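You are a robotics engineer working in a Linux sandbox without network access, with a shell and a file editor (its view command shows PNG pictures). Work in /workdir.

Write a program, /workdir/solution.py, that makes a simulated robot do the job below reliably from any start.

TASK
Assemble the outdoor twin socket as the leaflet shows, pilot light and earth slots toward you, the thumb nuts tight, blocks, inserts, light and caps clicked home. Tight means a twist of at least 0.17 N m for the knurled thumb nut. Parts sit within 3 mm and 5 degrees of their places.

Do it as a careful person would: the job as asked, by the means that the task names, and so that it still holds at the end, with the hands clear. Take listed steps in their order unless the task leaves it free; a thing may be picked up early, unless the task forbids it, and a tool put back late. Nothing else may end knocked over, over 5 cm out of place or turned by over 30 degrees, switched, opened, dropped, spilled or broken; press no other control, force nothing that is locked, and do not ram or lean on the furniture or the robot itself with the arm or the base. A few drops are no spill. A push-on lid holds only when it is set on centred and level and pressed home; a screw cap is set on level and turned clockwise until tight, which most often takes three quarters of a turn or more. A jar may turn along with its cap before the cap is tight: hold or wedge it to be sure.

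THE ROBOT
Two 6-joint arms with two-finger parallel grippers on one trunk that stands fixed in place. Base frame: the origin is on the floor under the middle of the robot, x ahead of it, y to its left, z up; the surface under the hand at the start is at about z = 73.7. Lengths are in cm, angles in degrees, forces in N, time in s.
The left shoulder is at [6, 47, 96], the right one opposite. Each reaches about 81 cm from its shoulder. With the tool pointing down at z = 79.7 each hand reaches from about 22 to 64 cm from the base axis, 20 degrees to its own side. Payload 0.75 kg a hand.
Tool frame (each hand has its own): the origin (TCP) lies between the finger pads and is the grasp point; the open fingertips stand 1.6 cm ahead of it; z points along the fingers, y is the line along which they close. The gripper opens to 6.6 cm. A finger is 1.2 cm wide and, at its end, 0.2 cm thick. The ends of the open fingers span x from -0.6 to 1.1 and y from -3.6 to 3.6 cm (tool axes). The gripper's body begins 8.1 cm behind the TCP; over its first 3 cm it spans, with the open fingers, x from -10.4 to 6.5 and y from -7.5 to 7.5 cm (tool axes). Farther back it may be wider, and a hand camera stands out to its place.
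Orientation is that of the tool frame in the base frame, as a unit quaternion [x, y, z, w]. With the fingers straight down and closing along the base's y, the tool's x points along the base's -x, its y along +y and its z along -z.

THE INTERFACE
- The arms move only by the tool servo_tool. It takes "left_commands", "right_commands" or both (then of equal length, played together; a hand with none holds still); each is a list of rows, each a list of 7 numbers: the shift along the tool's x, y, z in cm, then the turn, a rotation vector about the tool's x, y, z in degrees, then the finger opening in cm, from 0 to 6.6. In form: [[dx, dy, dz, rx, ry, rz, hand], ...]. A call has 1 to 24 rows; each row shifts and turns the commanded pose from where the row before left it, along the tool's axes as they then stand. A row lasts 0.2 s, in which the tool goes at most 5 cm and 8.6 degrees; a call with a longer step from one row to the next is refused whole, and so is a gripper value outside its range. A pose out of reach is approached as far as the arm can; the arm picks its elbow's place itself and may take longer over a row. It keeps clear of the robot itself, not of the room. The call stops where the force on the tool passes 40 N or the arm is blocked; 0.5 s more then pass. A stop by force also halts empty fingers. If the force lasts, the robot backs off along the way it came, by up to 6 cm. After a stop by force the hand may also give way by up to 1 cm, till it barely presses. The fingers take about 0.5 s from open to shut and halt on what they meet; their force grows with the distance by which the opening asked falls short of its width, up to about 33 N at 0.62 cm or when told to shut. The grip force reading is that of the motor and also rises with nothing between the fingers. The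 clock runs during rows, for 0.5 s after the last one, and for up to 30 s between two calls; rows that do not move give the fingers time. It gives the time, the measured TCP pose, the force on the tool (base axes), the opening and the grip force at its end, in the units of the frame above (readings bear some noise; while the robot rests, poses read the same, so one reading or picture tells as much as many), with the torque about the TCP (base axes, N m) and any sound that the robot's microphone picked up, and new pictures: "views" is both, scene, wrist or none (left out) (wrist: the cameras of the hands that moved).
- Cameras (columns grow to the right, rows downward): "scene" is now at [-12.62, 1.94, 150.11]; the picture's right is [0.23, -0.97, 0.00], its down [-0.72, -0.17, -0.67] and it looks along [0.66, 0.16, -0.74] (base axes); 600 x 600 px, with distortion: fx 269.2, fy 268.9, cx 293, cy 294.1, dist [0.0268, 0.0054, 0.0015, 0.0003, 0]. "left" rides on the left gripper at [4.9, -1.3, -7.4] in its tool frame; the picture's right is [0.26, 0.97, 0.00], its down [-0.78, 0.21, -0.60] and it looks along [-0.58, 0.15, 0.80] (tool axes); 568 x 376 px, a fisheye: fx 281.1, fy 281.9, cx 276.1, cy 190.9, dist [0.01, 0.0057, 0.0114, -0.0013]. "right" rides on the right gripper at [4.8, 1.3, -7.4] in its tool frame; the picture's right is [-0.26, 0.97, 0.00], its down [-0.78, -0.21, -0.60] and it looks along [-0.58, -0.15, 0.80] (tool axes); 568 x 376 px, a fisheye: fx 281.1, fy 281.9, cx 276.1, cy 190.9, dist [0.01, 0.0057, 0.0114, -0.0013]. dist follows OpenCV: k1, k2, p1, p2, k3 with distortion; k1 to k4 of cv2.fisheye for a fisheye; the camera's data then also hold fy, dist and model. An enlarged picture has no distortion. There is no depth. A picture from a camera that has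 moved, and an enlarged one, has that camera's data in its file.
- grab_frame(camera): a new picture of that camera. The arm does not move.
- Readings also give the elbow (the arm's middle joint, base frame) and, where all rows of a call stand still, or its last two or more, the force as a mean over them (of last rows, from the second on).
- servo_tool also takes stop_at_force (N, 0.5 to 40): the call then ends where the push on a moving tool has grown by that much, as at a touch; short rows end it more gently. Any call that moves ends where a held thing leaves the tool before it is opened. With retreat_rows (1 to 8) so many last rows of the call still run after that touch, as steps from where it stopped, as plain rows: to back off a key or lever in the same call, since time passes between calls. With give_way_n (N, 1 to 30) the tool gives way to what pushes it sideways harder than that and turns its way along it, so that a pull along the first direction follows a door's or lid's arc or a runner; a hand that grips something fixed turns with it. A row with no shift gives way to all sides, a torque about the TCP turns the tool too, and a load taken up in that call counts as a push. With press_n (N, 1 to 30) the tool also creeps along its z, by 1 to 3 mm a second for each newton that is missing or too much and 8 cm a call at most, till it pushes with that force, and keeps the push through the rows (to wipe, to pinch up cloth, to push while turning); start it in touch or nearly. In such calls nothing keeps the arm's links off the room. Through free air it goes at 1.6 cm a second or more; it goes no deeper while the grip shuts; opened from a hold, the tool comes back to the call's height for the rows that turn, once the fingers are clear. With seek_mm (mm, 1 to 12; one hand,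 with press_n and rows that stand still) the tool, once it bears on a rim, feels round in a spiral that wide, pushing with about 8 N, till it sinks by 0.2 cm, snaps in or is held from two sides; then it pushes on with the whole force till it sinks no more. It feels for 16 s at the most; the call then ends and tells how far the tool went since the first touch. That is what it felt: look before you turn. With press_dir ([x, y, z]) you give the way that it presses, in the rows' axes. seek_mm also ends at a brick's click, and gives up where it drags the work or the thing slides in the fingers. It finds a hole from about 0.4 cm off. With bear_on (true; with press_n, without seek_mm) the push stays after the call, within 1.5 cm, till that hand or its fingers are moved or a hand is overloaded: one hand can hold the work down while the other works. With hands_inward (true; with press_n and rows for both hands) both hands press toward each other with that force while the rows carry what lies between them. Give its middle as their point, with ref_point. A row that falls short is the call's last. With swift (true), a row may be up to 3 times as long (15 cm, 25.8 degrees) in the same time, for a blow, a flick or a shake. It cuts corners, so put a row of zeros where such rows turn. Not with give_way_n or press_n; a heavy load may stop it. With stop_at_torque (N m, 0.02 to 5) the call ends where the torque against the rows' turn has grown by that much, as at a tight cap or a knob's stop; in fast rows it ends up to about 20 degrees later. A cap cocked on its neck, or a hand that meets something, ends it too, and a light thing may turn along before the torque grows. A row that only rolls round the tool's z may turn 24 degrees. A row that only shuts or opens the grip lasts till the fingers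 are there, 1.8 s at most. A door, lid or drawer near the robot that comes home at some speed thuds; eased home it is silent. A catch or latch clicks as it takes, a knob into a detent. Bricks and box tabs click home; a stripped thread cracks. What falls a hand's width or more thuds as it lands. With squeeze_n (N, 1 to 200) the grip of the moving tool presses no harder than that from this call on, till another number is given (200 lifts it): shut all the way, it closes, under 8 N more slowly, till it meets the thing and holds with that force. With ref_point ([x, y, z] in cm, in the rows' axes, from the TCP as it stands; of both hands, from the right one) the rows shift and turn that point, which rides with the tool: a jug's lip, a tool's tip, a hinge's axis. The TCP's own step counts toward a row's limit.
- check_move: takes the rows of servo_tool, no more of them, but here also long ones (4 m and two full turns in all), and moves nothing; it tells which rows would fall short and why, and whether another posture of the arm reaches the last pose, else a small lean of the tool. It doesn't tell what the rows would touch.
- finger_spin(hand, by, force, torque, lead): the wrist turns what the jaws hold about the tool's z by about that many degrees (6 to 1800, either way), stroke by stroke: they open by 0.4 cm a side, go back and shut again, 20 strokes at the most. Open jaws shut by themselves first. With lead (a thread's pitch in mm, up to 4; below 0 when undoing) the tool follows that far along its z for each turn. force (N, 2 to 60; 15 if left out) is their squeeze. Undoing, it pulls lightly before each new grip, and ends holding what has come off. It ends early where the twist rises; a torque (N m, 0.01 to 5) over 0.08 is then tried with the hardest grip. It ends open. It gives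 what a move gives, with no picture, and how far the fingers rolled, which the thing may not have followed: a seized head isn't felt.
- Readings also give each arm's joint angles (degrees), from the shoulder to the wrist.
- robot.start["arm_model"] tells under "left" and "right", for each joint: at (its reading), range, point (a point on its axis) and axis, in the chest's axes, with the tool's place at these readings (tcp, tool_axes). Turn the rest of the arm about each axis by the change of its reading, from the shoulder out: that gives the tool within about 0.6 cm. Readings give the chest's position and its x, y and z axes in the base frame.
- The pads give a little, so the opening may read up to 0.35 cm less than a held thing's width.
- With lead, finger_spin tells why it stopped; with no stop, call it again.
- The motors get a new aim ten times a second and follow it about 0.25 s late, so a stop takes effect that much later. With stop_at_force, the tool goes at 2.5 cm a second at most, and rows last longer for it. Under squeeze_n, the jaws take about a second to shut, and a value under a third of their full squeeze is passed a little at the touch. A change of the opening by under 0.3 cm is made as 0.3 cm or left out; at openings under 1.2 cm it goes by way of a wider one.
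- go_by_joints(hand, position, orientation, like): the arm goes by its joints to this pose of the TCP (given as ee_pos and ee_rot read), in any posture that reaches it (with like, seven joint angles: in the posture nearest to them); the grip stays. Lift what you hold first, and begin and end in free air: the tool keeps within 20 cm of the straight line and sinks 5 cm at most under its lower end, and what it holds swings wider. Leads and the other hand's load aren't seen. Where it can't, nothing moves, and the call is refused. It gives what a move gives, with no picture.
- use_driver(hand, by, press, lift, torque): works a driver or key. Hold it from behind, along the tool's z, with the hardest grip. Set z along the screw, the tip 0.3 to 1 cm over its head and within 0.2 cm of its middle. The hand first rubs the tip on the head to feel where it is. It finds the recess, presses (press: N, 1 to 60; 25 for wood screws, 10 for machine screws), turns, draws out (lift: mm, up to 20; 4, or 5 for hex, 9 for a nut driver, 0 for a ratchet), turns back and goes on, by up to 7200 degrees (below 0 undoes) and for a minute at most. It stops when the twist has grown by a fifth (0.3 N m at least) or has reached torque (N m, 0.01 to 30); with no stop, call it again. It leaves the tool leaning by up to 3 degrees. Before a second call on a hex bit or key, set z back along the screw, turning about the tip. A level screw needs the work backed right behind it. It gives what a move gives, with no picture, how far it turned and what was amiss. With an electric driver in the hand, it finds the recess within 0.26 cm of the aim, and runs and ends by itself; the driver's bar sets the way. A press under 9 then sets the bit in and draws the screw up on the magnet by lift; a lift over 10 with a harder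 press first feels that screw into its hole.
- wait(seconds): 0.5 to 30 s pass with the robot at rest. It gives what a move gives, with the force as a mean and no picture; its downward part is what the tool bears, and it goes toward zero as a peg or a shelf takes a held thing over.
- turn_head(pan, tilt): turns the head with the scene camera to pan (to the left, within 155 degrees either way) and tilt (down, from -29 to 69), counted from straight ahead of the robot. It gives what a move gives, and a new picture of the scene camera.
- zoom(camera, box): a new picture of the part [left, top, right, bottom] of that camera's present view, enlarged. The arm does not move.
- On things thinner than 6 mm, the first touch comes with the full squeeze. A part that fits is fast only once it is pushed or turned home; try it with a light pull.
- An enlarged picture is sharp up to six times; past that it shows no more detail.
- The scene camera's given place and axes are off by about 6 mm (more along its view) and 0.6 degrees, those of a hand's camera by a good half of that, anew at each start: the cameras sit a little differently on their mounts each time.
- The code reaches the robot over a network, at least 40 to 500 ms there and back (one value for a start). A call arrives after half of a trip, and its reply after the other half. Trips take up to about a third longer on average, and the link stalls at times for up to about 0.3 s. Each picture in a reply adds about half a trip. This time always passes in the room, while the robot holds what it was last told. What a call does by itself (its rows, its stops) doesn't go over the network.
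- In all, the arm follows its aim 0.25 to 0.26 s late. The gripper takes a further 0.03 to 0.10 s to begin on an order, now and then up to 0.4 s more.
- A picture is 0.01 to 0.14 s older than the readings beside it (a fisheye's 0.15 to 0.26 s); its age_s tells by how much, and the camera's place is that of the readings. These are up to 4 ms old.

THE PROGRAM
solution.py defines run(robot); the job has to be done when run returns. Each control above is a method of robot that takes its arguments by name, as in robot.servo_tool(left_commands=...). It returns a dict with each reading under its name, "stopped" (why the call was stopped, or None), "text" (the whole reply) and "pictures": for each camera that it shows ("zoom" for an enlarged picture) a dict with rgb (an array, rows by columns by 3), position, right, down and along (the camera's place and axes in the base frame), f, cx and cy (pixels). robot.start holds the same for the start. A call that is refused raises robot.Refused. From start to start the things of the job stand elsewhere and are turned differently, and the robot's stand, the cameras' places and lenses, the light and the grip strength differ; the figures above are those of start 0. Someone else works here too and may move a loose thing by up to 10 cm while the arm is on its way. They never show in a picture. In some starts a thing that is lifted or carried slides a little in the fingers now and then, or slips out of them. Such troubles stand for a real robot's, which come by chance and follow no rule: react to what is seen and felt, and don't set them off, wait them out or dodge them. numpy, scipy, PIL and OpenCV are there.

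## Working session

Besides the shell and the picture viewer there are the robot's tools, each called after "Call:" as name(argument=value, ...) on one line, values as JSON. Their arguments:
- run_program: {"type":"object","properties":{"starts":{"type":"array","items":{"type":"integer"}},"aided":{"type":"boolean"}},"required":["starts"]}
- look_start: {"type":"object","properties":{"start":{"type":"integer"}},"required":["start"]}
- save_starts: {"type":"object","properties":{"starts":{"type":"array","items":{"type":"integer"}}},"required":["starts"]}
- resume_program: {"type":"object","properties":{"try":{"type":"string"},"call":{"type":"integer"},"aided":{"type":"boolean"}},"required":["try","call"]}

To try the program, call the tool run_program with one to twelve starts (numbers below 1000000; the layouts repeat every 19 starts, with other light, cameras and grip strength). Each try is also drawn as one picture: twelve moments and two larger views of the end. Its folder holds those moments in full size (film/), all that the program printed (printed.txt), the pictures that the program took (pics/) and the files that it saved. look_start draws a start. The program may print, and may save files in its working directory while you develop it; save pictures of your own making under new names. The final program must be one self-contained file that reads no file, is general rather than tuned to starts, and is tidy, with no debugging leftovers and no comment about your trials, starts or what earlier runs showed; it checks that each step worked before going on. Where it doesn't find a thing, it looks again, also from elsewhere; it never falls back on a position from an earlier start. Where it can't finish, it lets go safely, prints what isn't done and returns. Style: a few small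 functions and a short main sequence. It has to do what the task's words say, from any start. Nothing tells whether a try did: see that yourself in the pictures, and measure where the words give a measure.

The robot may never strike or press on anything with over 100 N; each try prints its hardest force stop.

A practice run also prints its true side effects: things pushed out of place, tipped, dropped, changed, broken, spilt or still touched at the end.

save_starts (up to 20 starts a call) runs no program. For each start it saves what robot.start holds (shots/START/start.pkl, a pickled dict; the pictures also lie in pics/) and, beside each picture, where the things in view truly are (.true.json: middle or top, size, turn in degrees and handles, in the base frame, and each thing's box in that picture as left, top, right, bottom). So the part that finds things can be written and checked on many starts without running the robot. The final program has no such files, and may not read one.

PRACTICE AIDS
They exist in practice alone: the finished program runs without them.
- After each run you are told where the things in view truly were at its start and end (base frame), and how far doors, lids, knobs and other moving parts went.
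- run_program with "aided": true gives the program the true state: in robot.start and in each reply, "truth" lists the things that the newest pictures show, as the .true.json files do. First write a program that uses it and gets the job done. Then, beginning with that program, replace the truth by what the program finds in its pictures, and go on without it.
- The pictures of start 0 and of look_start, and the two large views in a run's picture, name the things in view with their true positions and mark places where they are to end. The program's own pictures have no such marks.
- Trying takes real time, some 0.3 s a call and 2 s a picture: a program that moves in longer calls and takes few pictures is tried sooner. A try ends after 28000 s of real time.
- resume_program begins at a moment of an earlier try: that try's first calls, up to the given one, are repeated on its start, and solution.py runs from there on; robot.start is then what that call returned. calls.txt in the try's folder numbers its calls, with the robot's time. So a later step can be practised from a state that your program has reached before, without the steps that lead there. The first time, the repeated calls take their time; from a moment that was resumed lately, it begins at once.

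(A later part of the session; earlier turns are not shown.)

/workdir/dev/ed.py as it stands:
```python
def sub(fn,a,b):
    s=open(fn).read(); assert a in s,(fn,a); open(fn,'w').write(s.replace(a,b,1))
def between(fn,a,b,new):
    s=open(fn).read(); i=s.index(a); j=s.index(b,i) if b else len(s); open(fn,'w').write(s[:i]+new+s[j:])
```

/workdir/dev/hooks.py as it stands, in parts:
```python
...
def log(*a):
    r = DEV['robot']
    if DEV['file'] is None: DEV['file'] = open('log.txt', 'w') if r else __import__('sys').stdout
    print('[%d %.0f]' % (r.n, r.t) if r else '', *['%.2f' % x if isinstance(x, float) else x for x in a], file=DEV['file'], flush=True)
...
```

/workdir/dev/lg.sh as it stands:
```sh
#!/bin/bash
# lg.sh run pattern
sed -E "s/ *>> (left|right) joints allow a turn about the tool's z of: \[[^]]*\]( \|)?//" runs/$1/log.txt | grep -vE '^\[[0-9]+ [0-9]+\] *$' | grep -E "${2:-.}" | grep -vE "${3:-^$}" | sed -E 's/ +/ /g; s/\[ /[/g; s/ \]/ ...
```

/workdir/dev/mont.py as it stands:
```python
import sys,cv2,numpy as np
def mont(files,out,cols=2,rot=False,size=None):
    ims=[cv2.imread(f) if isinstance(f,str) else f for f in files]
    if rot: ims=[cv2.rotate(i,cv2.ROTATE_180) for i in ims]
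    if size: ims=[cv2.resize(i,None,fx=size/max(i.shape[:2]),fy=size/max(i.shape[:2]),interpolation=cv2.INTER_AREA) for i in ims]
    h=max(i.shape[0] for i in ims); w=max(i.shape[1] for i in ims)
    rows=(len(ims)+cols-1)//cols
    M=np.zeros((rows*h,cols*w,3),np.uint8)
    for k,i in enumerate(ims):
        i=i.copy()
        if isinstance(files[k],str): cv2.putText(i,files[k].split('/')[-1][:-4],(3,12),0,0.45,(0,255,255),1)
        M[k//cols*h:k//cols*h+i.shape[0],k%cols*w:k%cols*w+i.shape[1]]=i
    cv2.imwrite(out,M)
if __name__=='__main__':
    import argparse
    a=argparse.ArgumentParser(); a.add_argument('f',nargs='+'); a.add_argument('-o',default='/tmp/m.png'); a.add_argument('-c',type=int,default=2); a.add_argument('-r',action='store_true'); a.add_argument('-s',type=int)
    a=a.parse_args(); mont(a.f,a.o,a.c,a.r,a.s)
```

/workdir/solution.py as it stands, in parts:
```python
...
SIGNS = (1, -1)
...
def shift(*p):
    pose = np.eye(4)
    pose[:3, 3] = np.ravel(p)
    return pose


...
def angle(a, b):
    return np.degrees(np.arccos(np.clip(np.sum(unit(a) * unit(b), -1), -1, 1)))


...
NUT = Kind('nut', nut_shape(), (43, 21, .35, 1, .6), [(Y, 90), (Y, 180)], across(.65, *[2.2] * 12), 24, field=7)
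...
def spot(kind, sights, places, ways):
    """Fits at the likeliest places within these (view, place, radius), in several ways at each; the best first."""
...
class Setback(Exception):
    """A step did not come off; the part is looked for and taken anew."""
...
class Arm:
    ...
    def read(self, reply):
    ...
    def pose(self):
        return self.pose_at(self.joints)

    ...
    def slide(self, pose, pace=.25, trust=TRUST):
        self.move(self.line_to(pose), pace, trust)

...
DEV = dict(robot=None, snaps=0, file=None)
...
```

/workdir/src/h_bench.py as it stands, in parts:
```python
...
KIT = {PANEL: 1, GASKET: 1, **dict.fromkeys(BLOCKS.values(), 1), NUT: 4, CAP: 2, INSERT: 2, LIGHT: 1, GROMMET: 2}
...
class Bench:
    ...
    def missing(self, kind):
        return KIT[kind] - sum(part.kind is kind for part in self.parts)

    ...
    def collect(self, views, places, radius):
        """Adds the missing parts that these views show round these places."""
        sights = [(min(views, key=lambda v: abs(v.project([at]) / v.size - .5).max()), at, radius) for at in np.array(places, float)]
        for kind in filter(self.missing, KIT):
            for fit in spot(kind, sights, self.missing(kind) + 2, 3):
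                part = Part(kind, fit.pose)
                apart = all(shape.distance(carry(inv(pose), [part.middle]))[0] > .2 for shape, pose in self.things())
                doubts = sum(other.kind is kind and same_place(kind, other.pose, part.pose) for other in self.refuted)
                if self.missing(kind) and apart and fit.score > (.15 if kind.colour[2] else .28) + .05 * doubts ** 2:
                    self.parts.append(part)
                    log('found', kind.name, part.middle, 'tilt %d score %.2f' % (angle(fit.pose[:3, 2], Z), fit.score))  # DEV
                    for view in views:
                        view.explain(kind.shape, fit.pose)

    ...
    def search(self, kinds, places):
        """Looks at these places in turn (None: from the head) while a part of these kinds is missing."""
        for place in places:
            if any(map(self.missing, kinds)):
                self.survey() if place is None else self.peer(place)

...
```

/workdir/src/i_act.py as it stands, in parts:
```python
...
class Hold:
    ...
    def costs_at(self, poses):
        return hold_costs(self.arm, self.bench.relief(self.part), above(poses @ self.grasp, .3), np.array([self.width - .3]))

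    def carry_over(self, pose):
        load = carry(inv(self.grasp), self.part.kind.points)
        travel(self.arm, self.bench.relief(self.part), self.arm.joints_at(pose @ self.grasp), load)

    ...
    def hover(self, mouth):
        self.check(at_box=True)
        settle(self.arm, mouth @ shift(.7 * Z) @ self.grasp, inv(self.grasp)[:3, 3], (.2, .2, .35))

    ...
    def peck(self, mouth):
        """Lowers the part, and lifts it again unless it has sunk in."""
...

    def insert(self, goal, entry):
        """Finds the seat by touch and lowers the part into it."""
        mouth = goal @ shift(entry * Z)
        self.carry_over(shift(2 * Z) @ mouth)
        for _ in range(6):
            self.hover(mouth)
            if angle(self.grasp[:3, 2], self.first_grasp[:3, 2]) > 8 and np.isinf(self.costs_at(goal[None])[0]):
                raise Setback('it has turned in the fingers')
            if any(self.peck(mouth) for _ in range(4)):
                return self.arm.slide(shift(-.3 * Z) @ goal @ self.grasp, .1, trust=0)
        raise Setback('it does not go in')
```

```bash
cd /workdir && for k in nut light block grommet cap insert; do echo "$k found:"; grep -h "found .*$k" runs/02[2-5]*/log.txt | awk '{print $NF}' | sort -n | head -14 | tr '\n' ' '; echo; done; echo; for k in nut light block grommet cap insert; do echo "$k examine:"; grep -h "_examine.* $k" runs/02[2-5]*/log.txt | sed -E 's/.*tilt [0-9]+ \[ *//' | awk '{print $1"/"$2}' | sort -n | head -22 | tr '\n' ' '; echo; done; dev/lg.sh 025_start110 . 'settle' | awk -F'[][ ]' '$2>=986 && $2<=1062' | grep -vE '_box' | cut -c1-150 | head -70
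```

```text
nut found:
0.15 0.16 0.36 0.37 0.40 0.41 0.42 0.42 0.42 0.42 0.42 0.43 0.43 0.43 
light found:
0.22 0.23 0.24 0.29 0.29 0.29 0.29 0.30 0.30 0.31 0.31 0.32 0.32 0.32 
block found:
0.17 0.20 0.23 0.26 0.28 0.29 0.29 0.29 0.30 0.30 0.30 0.30 0.31 0.31 
grommet found:
0.29 0.30 0.30 0.30 0.30 0.31 0.31 0.31 0.32 0.33 0.33 0.34 0.35 0.35 
cap found:
0.39 0.40 0.42 0.42 0.42 0.42 0.42 0.43 0.46 0.46 0.46 0.46 0.47 0.47 
insert found:
0.37 0.38 0.40 0.40 0.40 0.41 0.41 0.42 0.43 0.43 0.45 0.45 0.45 0.47 

nut examine:
-0.12/0.08 -0.12/0.08 -0.12/0.08 0.13/0.6 0.17/0.44 0.25/0.67 0.26/0.66 0.26/0.83 0.26/0.85 0.27/0.85 0.27/0.86 0.28/0.88 0.28/0.89 0.28/0.89 0.29/0.89 0.29/0.9 0.29/0.9 0.29/0.9 0.32/0.76 0.33/0.7 0.34/0.77 0.35/0.67 
light examine:
0.19/0.63 0.19/0.65 0.23/0.56 0.24/0.65 0.28/0.6 0.29/0.75 0.3/0.58 0.3/0.61 0.3/0.67 0.31/0.61 0.31/0.67 0.32/0.63 0.32/0.65 0.33/0.62 0.34/0.66 0.35/0.65 0.35/0.65 0.35/0.67 0.35/0.67 0.36/0.68 0.36/0.68 0.38/0.69 
block examine:
-0.15/0.02] -0.14/0.04] -0.14/0.17] -0.13/0.03 -0.13/0.03 -0.13/0.03 -0.13/0.12 -0.13/0.12 -0.13/0.14 -0.12/0.11 -0.12/0.12 -0.12/0.12 0.16/0.58 0.17/0.48 0.18/0.51 0.21/0.6 0.22/0.52 0.25/0.45 0.25/0.64 0.27/0.6 0.33/0.37 0.33/0.55 
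grommet examine:
0.22/0.49 0.22/0.55 0.24/0.56 0.25/0.84 0.3/0.68 0.36/0.83 0.37/0.67 0.38/0.7 0.38/0.73 0.38/0.83 0.39/0.89 0.4/0.85 0.41/0.77 0.41/0.78 0.41/0.83 0.42/0.76 0.43/0.8 0.43/0.92 0.43/0.92 0.44/0.48 0.44/0.78 0.44/0.83 
cap examine:
0.4/0.76 0.45/0.77 0.45/0.8 0.46/0.79 0.47/0.75 0.47/0.76 0.48/0.77 0.48/0.8 0.48/0.8 0.49/0.77 0.49/0.77 0.49/0.78 0.49/0.8 0.49/0.82 0.49/0.82 0.5/0.78 0.5/0.79 0.5/0.79 0.5/0.79 0.5/0.81 0.5/0.82 0.5/0.83 
insert examine:
0.36/0.71 0.41/0.84 0.41/0.88 0.43/0.8 0.43/0.86 0.43/0.86 0.43/0.87 0.44/0.88 0.45/0.91 0.46/0.83 0.46/0.84 0.46/0.87 0.46/0.87 0.46/0.88 0.46/0.9 0.46/0.91 0.47/0.84 0.47/0.85 0.47/0.85 0.47/0.85 0.47/0.85 0.47/0.86 
[986 2142] #292_inspect insert 0.86 154 0.24 [0.01 -0. 0.07 -0.02 -0.26 -0.36]
[986 2142] STEP 12 True
[986 2142] CHECKPOINT 13 light cpu 219
[990 2156] #293_examine light tilt 85 [0.31 0.67 0.07 0.33 -0.14 0.21]
[990 2156] plan right cost 9.6 take 2.3 w 1.55 tilt 43 skew [0. 0. 0.] [29. 60. 60. -11. 104. -13.]
[994 2166] #294_pick 0.63 169 [0.03 -0.04 0.08 0.3 -0.32 0.02]
[997 2172] gripped 1.43 of 1.55 force 32.10 off [0.08 0. 0.07 -0. 0.37 0.]
[999 2174] #295_held 0.70 [0.05 0.01 -0.07 0.78 2.23 -0.69] n 93 w 1.43 
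[999 2174] place 12 24 7.33 [-3.6 0. 5.96 0. 0. 180.] [62. 54. 59. -48. 60. 93.]
[1003 2181] #296_held 0.68 [0.02 -0.02 -0.02 0.45 0.75 -0.46] n 92 w 1.43 
[1006 2187] peck [0.05 0.13 0.06] [0.12 -0.13 0.15] [-2.6 -3.2 5.9]
[1008 2190] peck [0.03 -0. 0.07] [0.84 0.23 0.18] [-3.7 -5.1 5.7]
[1010 2194] peck [-0.11 0.09 -0.06] [0.48 0.21 0.14] [-0.5 1.4 3.1]
[1012 2197] peck [-0.16 0.05 -0.14] [0.55 0.44 0.16] [-2.6 -2.4 4.1]
[1014 2198] #298_held 0.78 [0.01 0.01 -0. -0.03 1.02 0.06] n 93 w 1.43 
[1015 2201] peck [0.12 0.01 0.08] [0.69 0.78 -0.2] [-3.6 -4.9 6.5]
[1017 2204] peck [0.06 0.09 0.06] [0.8 0.74 0.21] [-1.7 -2.3 4.3]
[1019 2207] peck [0.06 0.01 0.08] [1.14 0.69 -0.1] [-3.9 -6.3 4.6]
[1021 2211] peck [0.01 0.03 0.05] [1.34 0.47 0.08] [-1.2 -1.8 2.1]
[1023 2212] #300_held 0.74 [-0.01 -0. -0. -0.26 0.21 0.26] n 92 w 1.43 
[1025 2216] peck [0.08 0.06 0.07] [-0.12 0.46 0.14] [-1.9 -1.5 4.6]
[1027 2219] peck [0.04 -0.04 0.06] [0.03 0.31 -0.06] [-2.8 -4.3 5.5]
[1029 2223] peck [0.02 0.03 0.05] [0.03 0.09 0.14] [-4.1 -5.4 5.]
[1031 2226] peck [0.03 0.07 0.06] [-0.2 0.08 0.07] [-1.9 -3.1 3.7]
[1033 2227] #302_held 0.73 [-0.01 0. -0.01 0.05 0.19 -0.05] n 92 w 1.43 
[1034 2230] peck [0.07 0.11 0.08] [-0.12 0.24 0.08] [-1.8 -1.2 3.9]
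[1036 2233] peck [0.05 0.08 0.05] [-0.04 0.08 0.11] [-1.9 -2.5 3.2]
[1038 2236] peck [0.12 0.04 0.06] [0.44 0.21 -0.29] [-3.1 -5.9 5.1]
[1040 2240] peck [0.07 0.1 0.07] [1.01 -0.24 0.18] [-2. -2.2 2.8]
[1042 2241] #304_held 0.75 [-0.01 -0. -0. 0.01 0.2 -0.02] n 92 w 1.43 
[1044 2245] peck [0.04 0.03 0.09] [-0.11 0.03 0.18] [-2.3 -1.4 4.]
[1046 2248] peck [0.03 -0.09 0.1] [-0.03 0.18 0.17] [-2.4 -3.1 5.1]
[1048 2252] peck [-0.02 0.02 0.09] [-0.6 0.06 -0.02] [0.3 -0.9 2.5]
[1050 2255] peck [0.07 -0.02 0.08] [-0.5 0.44 -0.04] [-2.8 -3.1 3.8]
[1052 2256] #306_held 0.70 [0. 0. 0. 0.08 0.71 -0.07] n 93 w 1.43 
[1053 2259] peck [0.04 -0. 0.07] [-0.32 -0.23 0.07] [-1.5 -2.9 4.8]
[1055 2262] peck [0.01 -0.05 0.04] [-0.1 -0.31 -0.] [-1.8 -4.5 3.6]
[1057 2266] peck [0.08 0.06 0.04] [-0.4 0.02 -0.02] [-3.3 -4.5 4.7]
[1059 2269] peck [0.07 0.02 0.04] [-0.11 0.03 0.09] [-0.9 -0.3 4.4]
[1060 2270] SETBACK it does not go in 
```

```bash
cd /workdir && cat > /tmp/pk.py <<'E'
import glob,re,collections
import numpy as np
D=collections.defaultdict(list)
for fn in sorted(glob.glob('runs/02[2-5]*/log.txt')):
    k=None;n=0;last=None
    for l in open(fn):
        if 'CHECKPOINT' in l:
            k=l.split('CHECKPOINT')[1].split('cpu')[0].split()[-1]; n=0
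        if ' peck ' in l: n+=1; last=re.search(r'peck \[([^\]]*)\]',l).group(1).split()
        if ' STEP ' in l: D[k].append((n,fn.split('/')[1],last))
for k,v in D.items(): 
    print(k, sorted(collections.Counter(x[0] for x in v).items()))
    print('   ',[(n,f,' '.join(l[:2])) for n,f,l in v if n>5])
E
python /tmp/pk.py; python dev/mont.py runs/025_start110/snaps/30[0-3]*.jpg -c 2 -s 500
```

```text
block [(0, 2), (1, 75), (2, 2), (3, 3), (4, 2), (5, 1), (25, 1)]
    [(25, '023_start20', '-0.05 0.03')]
grommet [(0, 1), (1, 47), (2, 1), (3, 1), (4, 1), (5, 1), (6, 1)]
    [(6, '023_start25', '-0.1 -0.05')]
gasket [(1, 17), (3, 1), (5, 1)]
    []
panel [(1, 14), (2, 4), (3, 1)]
    []
nut [(0, 1), (1, 58), (2, 9), (3, 4), (4, 1), (7, 1), (16, 1), (37, 1)]
    [(16, '024_start102', '0.03 0.03'), (37, '024_start103', '0.03 0.02'), (7, '025_start112', '0.05 -0.06')]
insert [(1, 35), (2, 1)]
    []
light [(1, 13), (4, 1), (9, 1), (13, 1), (29, 1), (31, 1)]
    [(9, '023_start20', '0.05 -0.11'), (13, '024_start97', '-0.25 -0.04'), (31, '025_start110', '-0.08 -0.01'), (29, '025_start112', '0.01 -0.09')]
cap [(1, 34), (3, 2)]
    []
```

View /tmp/m.png

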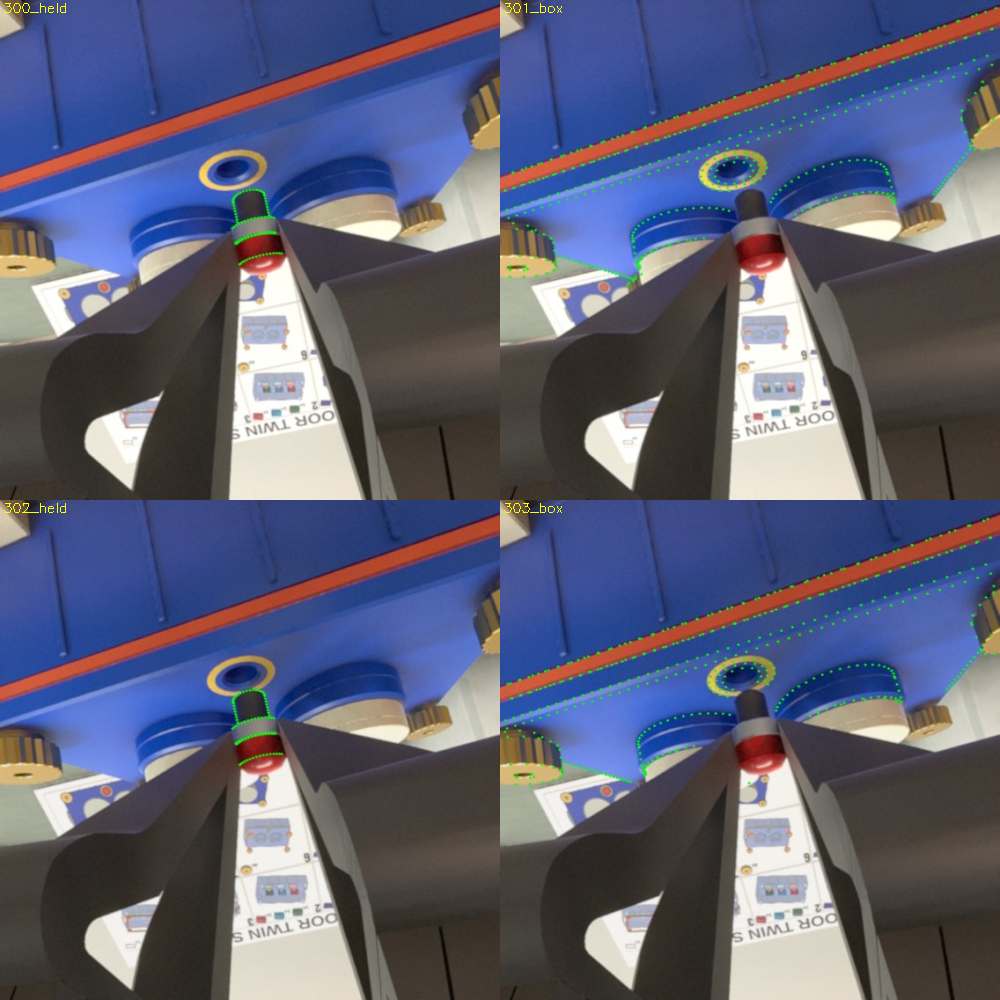

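```bash
cd /workdir && for r in runs/02[2-5]*; do awk '/CHECKPOINT 13/{f=1} /STEP 13/{f=0} f' $r/log.txt > /tmp/l.txt; [ -s /tmp/l.txt ] && echo "${r#runs/} n $(grep -c ' peck ' /tmp/l.txt) $(grep ' plan ' /tmp/l.txt | tail -1 | awk '{print $4,$11,$12}') | $(grep ' place ' /tmp/l.txt | tail -1 | sed -E 's/.*\] \[/[/; s/ +/ /g') | $(grep ' seen ' /tmp/l.txt | tail -1| sed -E 's/.*seen//; s/ +/ /g') | $(grep ' eased ' /tmp/l.txt | tail -1 | sed -E 's/.*eased//; s/\].*/]/; s/ +/ /g')"; done
```

```text
023_start20 n 9 right tilt 47 | [ 64. 48. 68. -46. 41. 71.] |  [ 0.15 -0.13 -0.39 -0.74 -1.64 0.08] -0.36 | 
023_start24 n 1 right tilt 44 | [ 65. 56. 55. -48. 59. 90.] |  [ 0.12 -0.14 -0.39 -0.64 -0.41 0.05] -0.38 | 
023_start25 n 1 right tilt 47 | [ 65. 51. 60. -47. 66. -82.] |  [ 0.01 -0.06 -0.57 -0.6 0.51 -0.09] -0.56 | 
023_start41 n 1 right tilt 47 | [ 63. 52. 62. -48. 48. 85.] |  [ 0.12 -0.11 -0.44 -0.97 0.65 0.03] -0.43 | 
024_start102 n 1 right tilt 47 | [ 63. 55. 52. -42. 51. -107.] |  [-0.02 -0.06 -0.55 -1.13 -0.25 0.13] -0.53 |  [-3.55 -0.06 5.91]
024_start103 n 1 right tilt 44 | [ 61. 48. 69. -49. 39. 81.] |  [ 0.23 0.03 -0.57 1.63 -1.4 0.02] -0.54 |  [-3.76 -0.02 6.03]
024_start61 n 1 right tilt 48 | [ 64. 50. 66. -47. 38. -111.] |  [-0.03 -0.03 -0.31 0.2 -0.31 0.03] -0.31 |  [-3.57 0. 5.91]
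024_start70 n 4 right tilt 49 | [ 58. 45. 73. -47. 38. 66.] |  [-0.16 -0.18 -0.55 -0.98 0.42 -0.29] -0.53 |  [-3.72 -0.12 6.13]
024_start95 n 1 left tilt 48 | [-57. 28. 104. 57. 52. 64.] |  [-0.02 -0.02 -0.58 0.58 0.2 -0.16] -0.57 |  [-3.51 -0.03 5.81]
024_start97 n 13 right tilt 47 | [ 60. 49. 67. -46. 45. 81.] |  [-0.33 0.06 -0.39 0.12 -5.61 -0.27] -0.31 |  [-3.98 -0.02 6.2 ]
025_start104 n 1 right tilt 47 | [ 62. 50. 62. -42. 43. 68.] |  [-0.04 -0.01 -0.39 -0.97 2.27 -0.01] -0.36 |  [-3.62 -0.06 6.1 ]
025_start106 n 1 right tilt 47 | [ 58. 50. 62. -39. 42. -106.] |  [ 0.03 0.05 -0.71 0.25 0.01 0.02] -0.71 |  [-3.55 0. 5.94]
025_start107 n 1 right tilt 47 | [ 66. 51. 60. -48. 56. -92.] |  [-0.07 -0.07 -0.7 -1.12 0.07 0.08] -0.68 |  [-3.58 -0.01 5.91]
025_start109 n 1 right tilt 54 | [ 67. 52. 56. -36. 52. -112.] |  [ 0.03 -0.08 -0.59 -0.27 -1.44 0.07] -0.57 |  [-3.59 0.05 5.98]
025_start110 n 31 right tilt 44 | [ 62. 54. 57. -48. 62. 92.] |  [ 0.34 -0.01 -0.33 0.69 -5.28 0.33] -0.26 |  [-3.99 0.06 6.09]
025_start111 n 1 right tilt 49 | [ 65. 53. 59. -50. 54. -93.] |  [-0.02 -0.07 -0.47 -0.94 -0.06 -0.01] -0.46 |  [-3.51 -0.05 5.92]
025_start112 n 29 right tilt 54 | [ 61. 47. 62. -31. 57. -112.] |  [ 0.03 -0.06 -0.31 -0.57 0.69 -0.25] -0.30 |  [-3.8 -0.01 6.3 ]
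025_start113 n 1 right tilt 48 | [ 60. 49. 66. -47. 41. 77.] |  [-0.11 -0.06 -0.56 -1.14 -1.22 -0.16] -0.53 |  [-3.65 -0.07 6.08]
```

```bash
cd /workdir && cp -r src /tmp/src_028 && cat > /tmp/e.py <<'E'
exec(open('dev/ed.py').read())
sub('src/h_bench.py', """        for kind in filter(self.missing, KIT):
            for fit in spot(kind, sights, self.missing(kind) + 2, 3):""", """        for kind in filter(self.missing, KIT):
            least = .15 if kind.colour[2] and kind is not NUT else .28      # mat and table look like grey and brass
            for fit in spot(kind, sights, self.missing(kind) + 2, 3):""")
sub('src/h_bench.py', "fit.score > (.15 if kind.colour[2] else .28) + .05 * doubts ** 2", "fit.score > least + .05 * doubts ** 2")
between('src/i_act.py', "    def insert(self, goal, entry):", "        raise Setback('it does not go in')", '''    def insert(self, goal, entry):
        """Finds the seat by touch, feeling round it if need be, and lowers the part into it."""
        mouth = goal @ shift(entry * Z)
        self.carry_over(shift(2 * Z) @ mouth)
        for spread in (0, .12, .24, .18, .32, .08):
            self.hover(mouth)
            if angle(self.grasp[:3, 2], self.first_grasp[:3, 2]) > 8 and np.isinf(self.costs_at(goal[None])[0]):
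                raise Setback('it has turned in the fingers')
            sideways = spread * self.arm.pose[:3, 1] * (1, 1, 0)
            for aside in (shift(a * way) for way in (np.cross(sideways, Z), sideways / 2) for a in SIGNS):
                if self.peck(aside @ mouth):
                    return self.arm.slide(aside @ shift(-.3 * Z) @ goal @ self.grasp, .1, trust=0)
''')
E
python /tmp/e.py && dev/build.sh 16 && cat > dev/final.sh <<'E'
#!/bin/bash
# the finished program: no development lines
cd /workdir; cat src/*.py | grep -v '# DEV$' > solution.py; python -c "exec(open('/workdir/solution.py').read())"; wc solution.py
E
chmod +x dev/final.sh; python -m pyflakes --version; grep -n "DEV" src/*.py | grep -v '# DEV$'
```

```text
python3.13: No module named pyflakes
```

Call:
run_program(starts=[105,97,114,115,117,118,119,120], aided=true)

```text
start 105: the program ran to its end; ended at 3394 s after 1693 calls; force stops 0; side effects: none; picture: runs/029_start105/film.png
truly, at the start (base frame, cm): orange gasket middle [45.2, 27.6, 75.7], turned -94.0 degrees; blue socket panel middle [60.1, 26.5, 76.5], turned -94.0 degrees; grey cable grommet middle [44.5, -8.5, 75.8], turned 79.0 degrees; grey cable grommet middle [52.1, -35.8, 74.8], turned 170.0 degrees; red terminal block middle [32.9, -26.4, 75.1], turned 115.0 degrees; blue terminal block middle [38.4, -19.1, 75.1], turned 132.0 degrees; green terminal block middle [34.4, -20.9, 75.1], turned -89.0 degrees; knurled thumb nut middle [40.3, 3.3, 74.9], turned 123.0 degrees; knurled thumb nut middle [62.3, -27.8, 74.9], turned 123.0 degrees; knurled thumb nut middle [51.6, -23.0, 74.9], turned -94.0 degrees; knurled thumb nut middle [51.2, -28.0, 74.9], turned -94.0 degrees; cream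 socket insert middle [64.6, -2.6, 76.0], turned 143.0 degrees; grey weather cap middle [37.9, -3.3, 75.5], turned -114.0 degrees; cream socket insert middle [63.1, -20.1, 76.0], turned 60.0 degrees; grey weather cap middle [37.4, 11.1, 75.5], turned -176.0 degrees; red pilot light middle [46.5, -31.2, 75.1], turned -98.0 degrees
truly, at the end (base frame, cm): orange gasket middle [50.3, 3.9, 80.3], turned 90.0 degrees; blue socket panel middle [50.3, 3.9, 81.6], turned -91.0 degrees; grey cable grommet middle [50.3, -4.4, 78.5], turned -91.0 degrees; red terminal block middle [50.4, 8.3, 75.9], turned -90.0 degrees; blue terminal block middle [50.3, 3.9, 75.9], turned 89.0 degrees; green terminal block middle [50.3, -0.5, 75.9], turned -90.0 degrees; knurled thumb nut middle [46.3, 11.6, 82.0], turned -70.0 degrees; knurled thumb nut middle [54.4, -3.7, 82.0], turned 51.0 degrees; knurled thumb nut middle [54.5, 11.5, 82.0], turned -166.0 degrees; cream socket insert middle [53.1, -11.9, 76.0], turned -151.0 degrees; grey weather cap middle [35.3, -3.2, 75.5], turned -110.0 degrees; cream socket insert middle [61.5, -18.4, 76.0], turned 64.0 degrees; grey weather cap middle [33.8, 11.1, 75.5], turned -172.0 degrees; red pilot light middle [45.2, -30.2, 75.1], turned 176.0 degrees; white face plate middle [54.9, -67.9, 75.0], turned -94.0 degrees
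Giving up: it is not to be seen.

start 97: the program ran to its end; ended at 1517 s after 978 calls; force stops 0; side effects: none; picture: runs/029_start97/film.png
truly, at the start (base frame, cm): orange gasket middle [43.8, 25.8, 75.5], turned -97.0 degrees; blue socket panel middle [58.7, 24.0, 76.2], turned -97.0 degrees; grey cable grommet middle [34.3, -36.4, 74.6], turned 180.0 degrees; grey cable grommet middle [58.5, -39.9, 74.6], turned 29.0 degrees; red terminal block middle [31.6, -15.3, 74.8], turned 106.0 degrees; blue terminal block middle [35.1, -20.3, 74.8], turned 119.0 degrees; green terminal block middle [35.4, -14.5, 75.2], turned -97.0 degrees; knurled thumb nut middle [35.6, -1.8, 74.7], turned -8.0 degrees; knurled thumb nut middle [55.9, 13.0, 74.7], turned -61.0 degrees; knurled thumb nut middle [47.1, -22.4, 74.7], turned -84.0 degrees; knurled thumb nut middle [39.4, -31.6, 74.7], turned -160.0 degrees; cream socket insert middle [59.4, -12.2, 75.7], turned -80.0 degrees; grey weather cap middle [45.5, -39.0, 74.3], turned -114.0 degrees; cream socket insert middle [38.2, -37.5, 74.7], turned 84.0 degrees; grey weather cap middle [42.9, -15.7, 75.3], turned -110.0 degrees; red pilot light middle [46.6, -30.4, 74.8], turned 172.0 degrees
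truly, at the end (base frame, cm): orange gasket middle [42.6, 25.5, 75.5], turned -100.0 degrees; blue socket panel middle [57.4, 23.0, 76.2], turned -100.0 degrees; grey cable grommet middle [49.7, 8.3, 78.6], turned 80.0 degrees; grey cable grommet middle [58.5, -39.9, 74.6], turned 29.0 degrees; red terminal block middle [49.1, 4.4, 75.6], turned -100.0 degrees; blue terminal block middle [48.3, 0.1, 75.6], turned 80.0 degrees; green terminal block middle [47.6, -4.2, 75.6], turned -100.0 degrees; knurled thumb nut middle [32.9, -1.6, 74.7], turned -11.0 degrees; knurled thumb nut middle [54.0, 12.0, 74.7], turned -64.0 degrees; knurled thumb nut middle [43.4, -22.8, 74.7], turned -87.0 degrees; knurled thumb nut middle [35.3, -31.6, 74.7], turned -163.0 degrees; cream socket insert middle [56.2, -13.3, 75.7], turned -83.0 degrees; grey weather cap middle [45.5, -39.0, 74.3], turned -114.0 degrees; cream socket insert middle [38.2, -37.5, 74.7], turned 84.0 degrees; grey weather cap middle [39.5, -15.9, 75.3], turned -113.0 degrees; red pilot light middle [42.7, -30.7, 74.8], turned 78.0 degrees
Giving up: it does not go home.

start 114: the program ran to its end; ended at 1850 s after 982 calls; force stops 0; side effects: none; picture: runs/029_start114/film.png
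truly, at the start (base frame, cm): orange gasket middle [34.6, 40.2, 75.7], turned -87.0 degrees; blue socket panel middle [49.6, 40.9, 76.5], turned -87.0 degrees; grey cable grommet middle [38.6, 28.5, 75.8], turned -88.0 degrees; grey cable grommet middle [62.0, 11.9, 73.8], turned -5.0 degrees; red terminal block middle [34.0, -9.8, 75.1], turned 95.0 degrees; blue terminal block middle [28.6, -3.3, 75.1], turned -28.0 degrees; green terminal block middle [33.0, -0.9, 75.5], turned -87.0 degrees; knurled thumb nut middle [38.9, -19.4, 74.9], turned -117.0 degrees; knurled thumb nut middle [54.4, 16.0, 74.9], turned -72.0 degrees; knurled thumb nut middle [39.0, -10.0, 74.9], turned 167.0 degrees; knurled thumb nut middle [47.1, -14.3, 74.9], turned -87.0 degrees; cream socket insert middle [56.3, 4.2, 76.0], turned -77.0 degrees; grey weather cap middle [47.7, -23.2, 74.6], turned -100.0 degrees; cream socket insert middle [49.4, 3.6, 76.0], turned -73.0 degrees; grey weather cap middle [34.7, 5.9, 75.6], turned 34.0 degrees; red pilot light middle [40.9, -15.1, 75.1], turned -123.0 degrees
truly, at the end (base frame, cm): orange gasket middle [45.6, 16.6, 80.3], turned -87.0 degrees; blue socket panel middle [45.6, 16.6, 81.6], turned -88.0 degrees; grey cable grommet middle [45.3, 24.9, 78.5], turned 92.0 degrees; grey cable grommet middle [46.0, 8.2, 78.5], turned 93.0 degrees; red terminal block middle [45.5, 21.0, 75.9], turned 93.0 degrees; blue terminal block middle [45.7, 16.6, 75.9], turned 92.0 degrees; green terminal block middle [45.9, 12.2, 75.9], turned 93.0 degrees; knurled thumb nut middle [41.9, 8.9, 82.0], turned 90.0 degrees; knurled thumb nut middle [41.2, 24.0, 82.0], turned 178.0 degrees; knurled thumb nut middle [50.1, 9.2, 82.0], turned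 -108.0 degrees; knurled thumb nut middle [49.4, 24.4, 82.0], turned 78.0 degrees; cream socket insert middle [45.5, 19.6, 81.9], turned -87.0 degrees; grey weather cap middle [45.5, 19.6, 82.7], turned 155.0 degrees; cream socket insert middle [45.8, 13.6, 81.9], turned -88.0 degrees; grey weather cap middle [45.8, 13.6, 82.7], turned 64.0 degrees; red pilot light middle [42.0, 16.4, 81.6], turned 122.0 degrees

start 115: the program ran to its end; ended at 2031 s after 1115 calls; force stops 0; side effects: none; picture: runs/029_start115/film.png
truly, at the start (base frame, cm): orange gasket middle [34.5, 28.6, 77.3], turned -85.0 degrees; blue socket panel middle [49.4, 29.9, 78.0], turned -85.0 degrees; grey cable grommet middle [47.9, -32.5, 76.4], turned 129.0 degrees; grey cable grommet middle [41.6, -7.0, 77.4], turned -140.0 degrees; red terminal block middle [34.3, -11.9, 76.6], turned 35.0 degrees; blue terminal block middle [30.9, -25.5, 76.6], turned -74.0 degrees; green terminal block middle [30.8, -16.9, 76.6], turned -134.0 degrees; knurled thumb nut middle [31.8, 11.7, 76.5], turned -11.0 degrees; knurled thumb nut middle [52.1, -20.6, 76.5], turned 87.0 degrees; knurled thumb nut middle [49.1, -25.6, 76.5], turned -21.0 degrees; knurled thumb nut middle [42.3, -28.0, 76.5], turned 132.0 degrees; cream socket insert middle [57.4, -2.1, 77.5], turned -152.0 degrees; grey weather cap middle [62.6, -28.7, 76.7], turned -13.0 degrees; cream socket insert middle [61.2, -16.8, 77.5], turned -108.0 degrees; grey weather cap middle [33.1, 2.8, 77.1], turned -37.0 degrees; red pilot light middle [42.4, -20.6, 76.6], turned -157.0 degrees
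truly, at the end (base frame, cm): orange gasket middle [46.7, 5.5, 81.9], turned -85.0 degrees; blue socket panel middle [46.7, 5.5, 83.1], turned -85.0 degrees; grey cable grommet middle [47.4, -2.8, 80.0], turned -85.0 degrees; grey cable grommet middle [45.8, 13.8, 80.0], turned -85.0 degrees; red terminal block middle [46.2, 9.9, 77.4], turned -85.0 degrees; blue terminal block middle [46.6, 5.6, 77.4], turned 95.0 degrees; green terminal block middle [47.0, 1.2, 77.4], turned -85.0 degrees; knurled thumb nut middle [41.8, 12.8, 83.6], turned 134.0 degrees; knurled thumb nut middle [51.4, -1.6, 83.6], turned 116.0 degrees; knurled thumb nut middle [50.0, 13.5, 83.6], turned 132.0 degrees; knurled thumb nut middle [43.2, -2.4, 83.6], turned 168.0 degrees; cream socket insert middle [46.9, 2.5, 83.4], turned -85.0 degrees; grey weather cap middle [46.4, 8.5, 84.2], turned 103.0 degrees; cream socket insert middle [46.4, 8.5, 83.4], turned -85.0 degrees; grey weather cap middle [46.9, 2.5, 84.2], turned 142.0 degrees; red pilot light middle [43.1, 5.2, 83.1], turned 84.0 degrees

start 117: the program ran to its end; ended at 1877 s after 1044 calls; force stops 0; side effects: none; picture: runs/029_start117/film.png
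truly, at the start (base frame, cm): orange gasket middle [41.8, 28.9, 77.0], turned -97.0 degrees; blue socket panel middle [56.7, 27.1, 77.8], turned -97.0 degrees; grey cable grommet middle [36.3, -7.8, 77.1], turned 116.0 degrees; grey cable grommet middle [59.4, 3.8, 77.1], turned -125.0 degrees; red terminal block middle [30.0, -23.5, 76.4], turned 37.0 degrees; blue terminal block middle [29.1, -14.6, 76.4], turned -65.0 degrees; green terminal block middle [33.4, -11.3, 76.8], turned -97.0 degrees; knurled thumb nut middle [51.5, -11.1, 76.2], turned -124.0 degrees; knurled thumb nut middle [35.7, -1.8, 76.2], turned 135.0 degrees; knurled thumb nut middle [45.7, -21.9, 76.2], turned -97.0 degrees; knurled thumb nut middle [40.1, -27.5, 76.2], turned 152.0 degrees; cream socket insert middle [44.2, -34.6, 76.5], turned -23.0 degrees; grey weather cap middle [58.7, -6.2, 76.9], turned -111.0 degrees; cream socket insert middle [56.8, -26.9, 77.3], turned 41.0 degrees; grey weather cap middle [37.5, 6.6, 76.9], turned 22.0 degrees; red pilot light middle [36.9, -19.8, 76.4], turned -116.0 degrees
truly, at the end (base frame, cm): orange gasket middle [49.0, 3.9, 81.6], turned -97.0 degrees; blue socket panel middle [49.0, 3.9, 82.9], turned -97.0 degrees; grey cable grommet middle [48.0, -4.4, 79.8], turned -97.0 degrees; grey cable grommet middle [49.9, 12.2, 79.8], turned -97.0 degrees; red terminal block middle [49.5, 8.3, 77.2], turned -97.0 degrees; blue terminal block middle [49.0, 3.9, 77.2], turned -97.0 degrees; green terminal block middle [48.5, -0.4, 77.2], turned -97.0 degrees; knurled thumb nut middle [52.2, -4.1, 83.3], turned -79.0 degrees; knurled thumb nut middle [45.8, 12.0, 83.3], turned 37.0 degrees; knurled thumb nut middle [53.9, 11.0, 83.3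], turned 30.0 degrees; knurled thumb nut middle [44.0, -3.1, 83.3], turned 177.0 degrees; cream socket insert middle [49.4, 6.9, 83.2], turned -97.0 degrees; grey weather cap middle [49.4, 6.9, 84.0], turned -111.0 degrees; grey weather cap middle [48.7, 0.9, 84.0], turned -128.0 degrees; red pilot light middle [45.4, 4.3, 82.9], turned 141.0 degrees; white face plate middle [46.8, -66.9, 76.3], turned -97.0 degrees

start 118: the program ran to its end; ended at 2295 s after 1012 calls; force stops 0; side effects: none; picture: runs/029_start118/film.png
truly, at the start (base frame, cm): orange gasket middle [36.3, 29.0, 76.6], turned -85.0 degrees; blue socket panel middle [51.3, 30.3, 77.4], turned -85.0 degrees; grey cable grommet middle [57.3, 2.9, 76.7], turned 141.0 degrees; grey cable grommet middle [44.7, -5.9, 76.7], turned 6.0 degrees; red terminal block middle [37.0, -28.8, 76.0], turned -128.0 degrees; blue terminal block middle [32.9, -22.8, 76.0], turned -149.0 degrees; green terminal block middle [32.6, -13.8, 76.0], turned 122.0 degrees; knurled thumb nut middle [62.1, -12.5, 75.8], turned -8.0 degrees; knurled thumb nut middle [62.9, -4.6, 75.8], turned -141.0 degrees; knurled thumb nut middle [45.0, -26.9, 75.8], turned -26.0 degrees; knurled thumb nut middle [49.8, -28.4, 75.8], turned 161.0 degrees; cream socket insert middle [61.0, 16.6, 76.9], turned -80.0 degrees; grey weather cap middle [63.1, -19.5, 76.5], turned 135.0 degrees; cream socket insert middle [52.3, -35.1, 75.9], turned 141.0 degrees; grey weather cap middle [32.9, -2.7, 76.5], turned 173.0 degrees; red pilot light middle [46.4, -17.4, 76.0], turned -36.0 degrees
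truly, at the end (base frame, cm): orange gasket middle [48.6, 6.1, 81.2], turned -85.0 degrees; blue socket panel middle [48.7, 6.0, 82.5], turned -85.0 degrees; grey cable grommet middle [47.9, 14.4, 79.4], turned -84.0 degrees; grey cable grommet middle [49.4, -2.2, 79.4], turned -85.0 degrees; red terminal block middle [48.2, 10.4, 76.8], turned 95.0 degrees; blue terminal block middle [48.6, 6.1, 76.8], turned 96.0 degrees; green terminal block middle [49.0, 1.7, 76.8], turned -85.0 degrees; knurled thumb nut middle [53.4, -1.1, 82.9], turned 39.0 degrees; knurled thumb nut middle [43.9, 13.3, 82.9], turned -107.0 degrees; knurled thumb nut middle [52.0, 14.0, 82.9], turned -36.0 degrees; knurled thumb nut middle [45.2, -1.9, 82.9], turned -144.0 degrees; cream socket insert middle [48.9, 3.0, 82.8], turned -85.0 degrees; grey weather cap middle [48.4, 9.0, 83.6], turned 151.0 degrees; grey weather cap middle [48.9, 3.0, 83.6], turned -172.0 degrees; red pilot light middle [45.1, 5.7, 82.5], turned 151.0 degrees

start 119: the program ran to its end; ended at 2094 s after 1073 calls; force stops 0; side effects: none; picture: runs/029_start119/film.png
truly, at the start (base frame, cm): orange gasket middle [38.5, 27.7, 76.4], turned -91.0 degrees; blue socket panel middle [53.5, 27.4, 77.2], turned -91.0 degrees; grey cable grommet middle [33.6, -34.4, 74.5], turned 129.0 degrees; grey cable grommet middle [63.0, -32.1, 76.0], turned 108.0 degrees; red terminal block middle [34.0, -15.0, 75.8], turned 140.0 degrees; blue terminal block middle [29.3, -29.9, 75.8], turned -110.0 degrees; green terminal block middle [30.4, -20.4, 75.8], turned -149.0 degrees; knurled thumb nut middle [48.2, -33.6, 75.1], turned -179.0 degrees; knurled thumb nut middle [50.7, -13.0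, 75.6], turned -78.0 degrees; knurled thumb nut middle [48.0, -26.8, 75.6], turned -149.0 degrees; knurled thumb nut middle [41.9, -22.6, 75.6], turned -172.0 degrees; cream socket insert middle [57.3, 4.4, 76.7], turned 71.0 degrees; grey weather cap middle [55.0, -28.2, 76.3], turned 122.0 degrees; cream socket insert middle [33.7, 3.5, 76.7], turned -71.0 degrees; grey weather cap middle [34.9, -7.5, 76.3], turned -112.0 degrees; red pilot light middle [43.9, -28.0, 75.8], turned 41.0 degrees
truly, at the end (base frame, cm): orange gasket middle [48.2, 3.6, 81.0], turned -91.0 degrees; blue socket panel middle [48.1, 3.5, 82.3], turned -91.0 degrees; grey cable grommet middle [48.1, -4.9, 79.2], turned -91.0 degrees; red terminal block middle [48.3, 7.9, 76.6], turned 89.0 degrees; blue terminal block middle [48.2, 3.5, 76.6], turned 89.0 degrees; green terminal block middle [48.1, -0.9, 76.6], turned -91.0 degrees; knurled thumb nut middle [44.0, -4.0, 82.7], turned -135.0 degrees; knurled thumb nut middle [44.2, 11.2, 82.7], turned 81.0 degrees; knurled thumb nut middle [52.4, 11.1, 82.7], turned -41.0 degrees; knurled thumb nut middle [52.2, -4.1, 82.7], turned -3.0 degrees; cream socket insert middle [48.2, 6.5, 82.6], turned -91.0 degrees; grey weather cap middle [48.2, 6.5, 83.4], turned -103.0 degrees; cream socket insert middle [48.1, 0.5, 82.6], turned -92.0 degrees; grey weather cap middle [48.1, 0.5, 83.4], turned 38.0 degrees; red pilot light middle [44.5, 3.6, 82.3], turned -137.0 degrees; white face plate middle [53.4, -67.1, 75.7], turned -91.0 degrees

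start 120: the program ran to its end; ended at 1702 s after 925 calls; force stops 0; side effects: none; picture: runs/029_start120/film.png
truly, at the start (base frame, cm): orange gasket middle [34.1, 27.8, 75.9], turned -91.0 degrees; blue socket panel middle [49.1, 27.5, 76.6], turned -91.0 degrees; grey cable grommet middle [37.6, -17.7, 75.9], turned 99.0 degrees; grey cable grommet middle [55.2, 2.0, 75.9], turned -87.0 degrees; red terminal block middle [29.9, -21.4, 75.2], turned 163.0 degrees; blue terminal block middle [26.1, -28.9, 75.2], turned 27.0 degrees; green terminal block middle [27.0, -13.4, 75.2], turned -125.0 degrees; knurled thumb nut middle [55.9, -21.5, 75.1], turned 80.0 degrees; knurled thumb nut middle [27.1, -6.0, 75.1], turned 77.0 degrees; knurled thumb nut middle [41.9, -19.9, 75.1], turned -101.0 degrees; knurled thumb nut middle [40.8, -27.6, 75.1], turned 56.0 degrees; cream socket insert middle [44.7, -36.1, 75.1], turned 8.0 degrees; grey weather cap middle [35.9, -11.5, 75.7], turned 82.0 degrees; cream socket insert middle [49.8, -18.4, 76.1], turned -116.0 degrees; grey weather cap middle [30.2, 0.8, 75.7], turned -150.0 degrees; red pilot light middle [39.1, -23.4, 75.2], turned -19.0 degrees
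truly, at the end (base frame, cm): orange gasket middle [43.7, 3.7, 80.5], turned -91.0 degrees; blue socket panel middle [43.6, 3.8, 81.7], turned -91.0 degrees; grey cable grommet middle [43.5, -4.6, 78.6], turned 89.0 degrees; grey cable grommet middle [43.8, 12.1, 78.6], turned -91.0 degrees; red terminal block middle [43.7, 8.1, 76.0], turned 89.0 degrees; blue terminal block middle [43.6, 3.7, 76.0], turned 89.0 degrees; green terminal block middle [43.5, -0.7, 76.0], turned 89.0 degrees; knurled thumb nut middle [47.9, 11.2, 82.2], turned -112.0 degrees; knurled thumb nut middle [39.7, 11.4, 82.2], turned 114.0 degrees; knurled thumb nut middle [47.6, -4.0, 82.2], turned -40.0 degrees; knurled thumb nut middle [39.4, -3.8, 82.2], turned -150.0 degrees; cream socket insert middle [43.7, 6.8, 82.0], turned -91.0 degrees; grey weather cap middle [43.7, 6.8, 82.8], turned -8.0 degrees; grey weather cap middle [43.5, 0.8, 82.8], turned 45.0 degrees; red pilot light middle [40.0, 3.8, 81.7], turned -153.0 degrees; white face plate middle [48.5, -67.0, 75.2], turned -91.0 degrees
```

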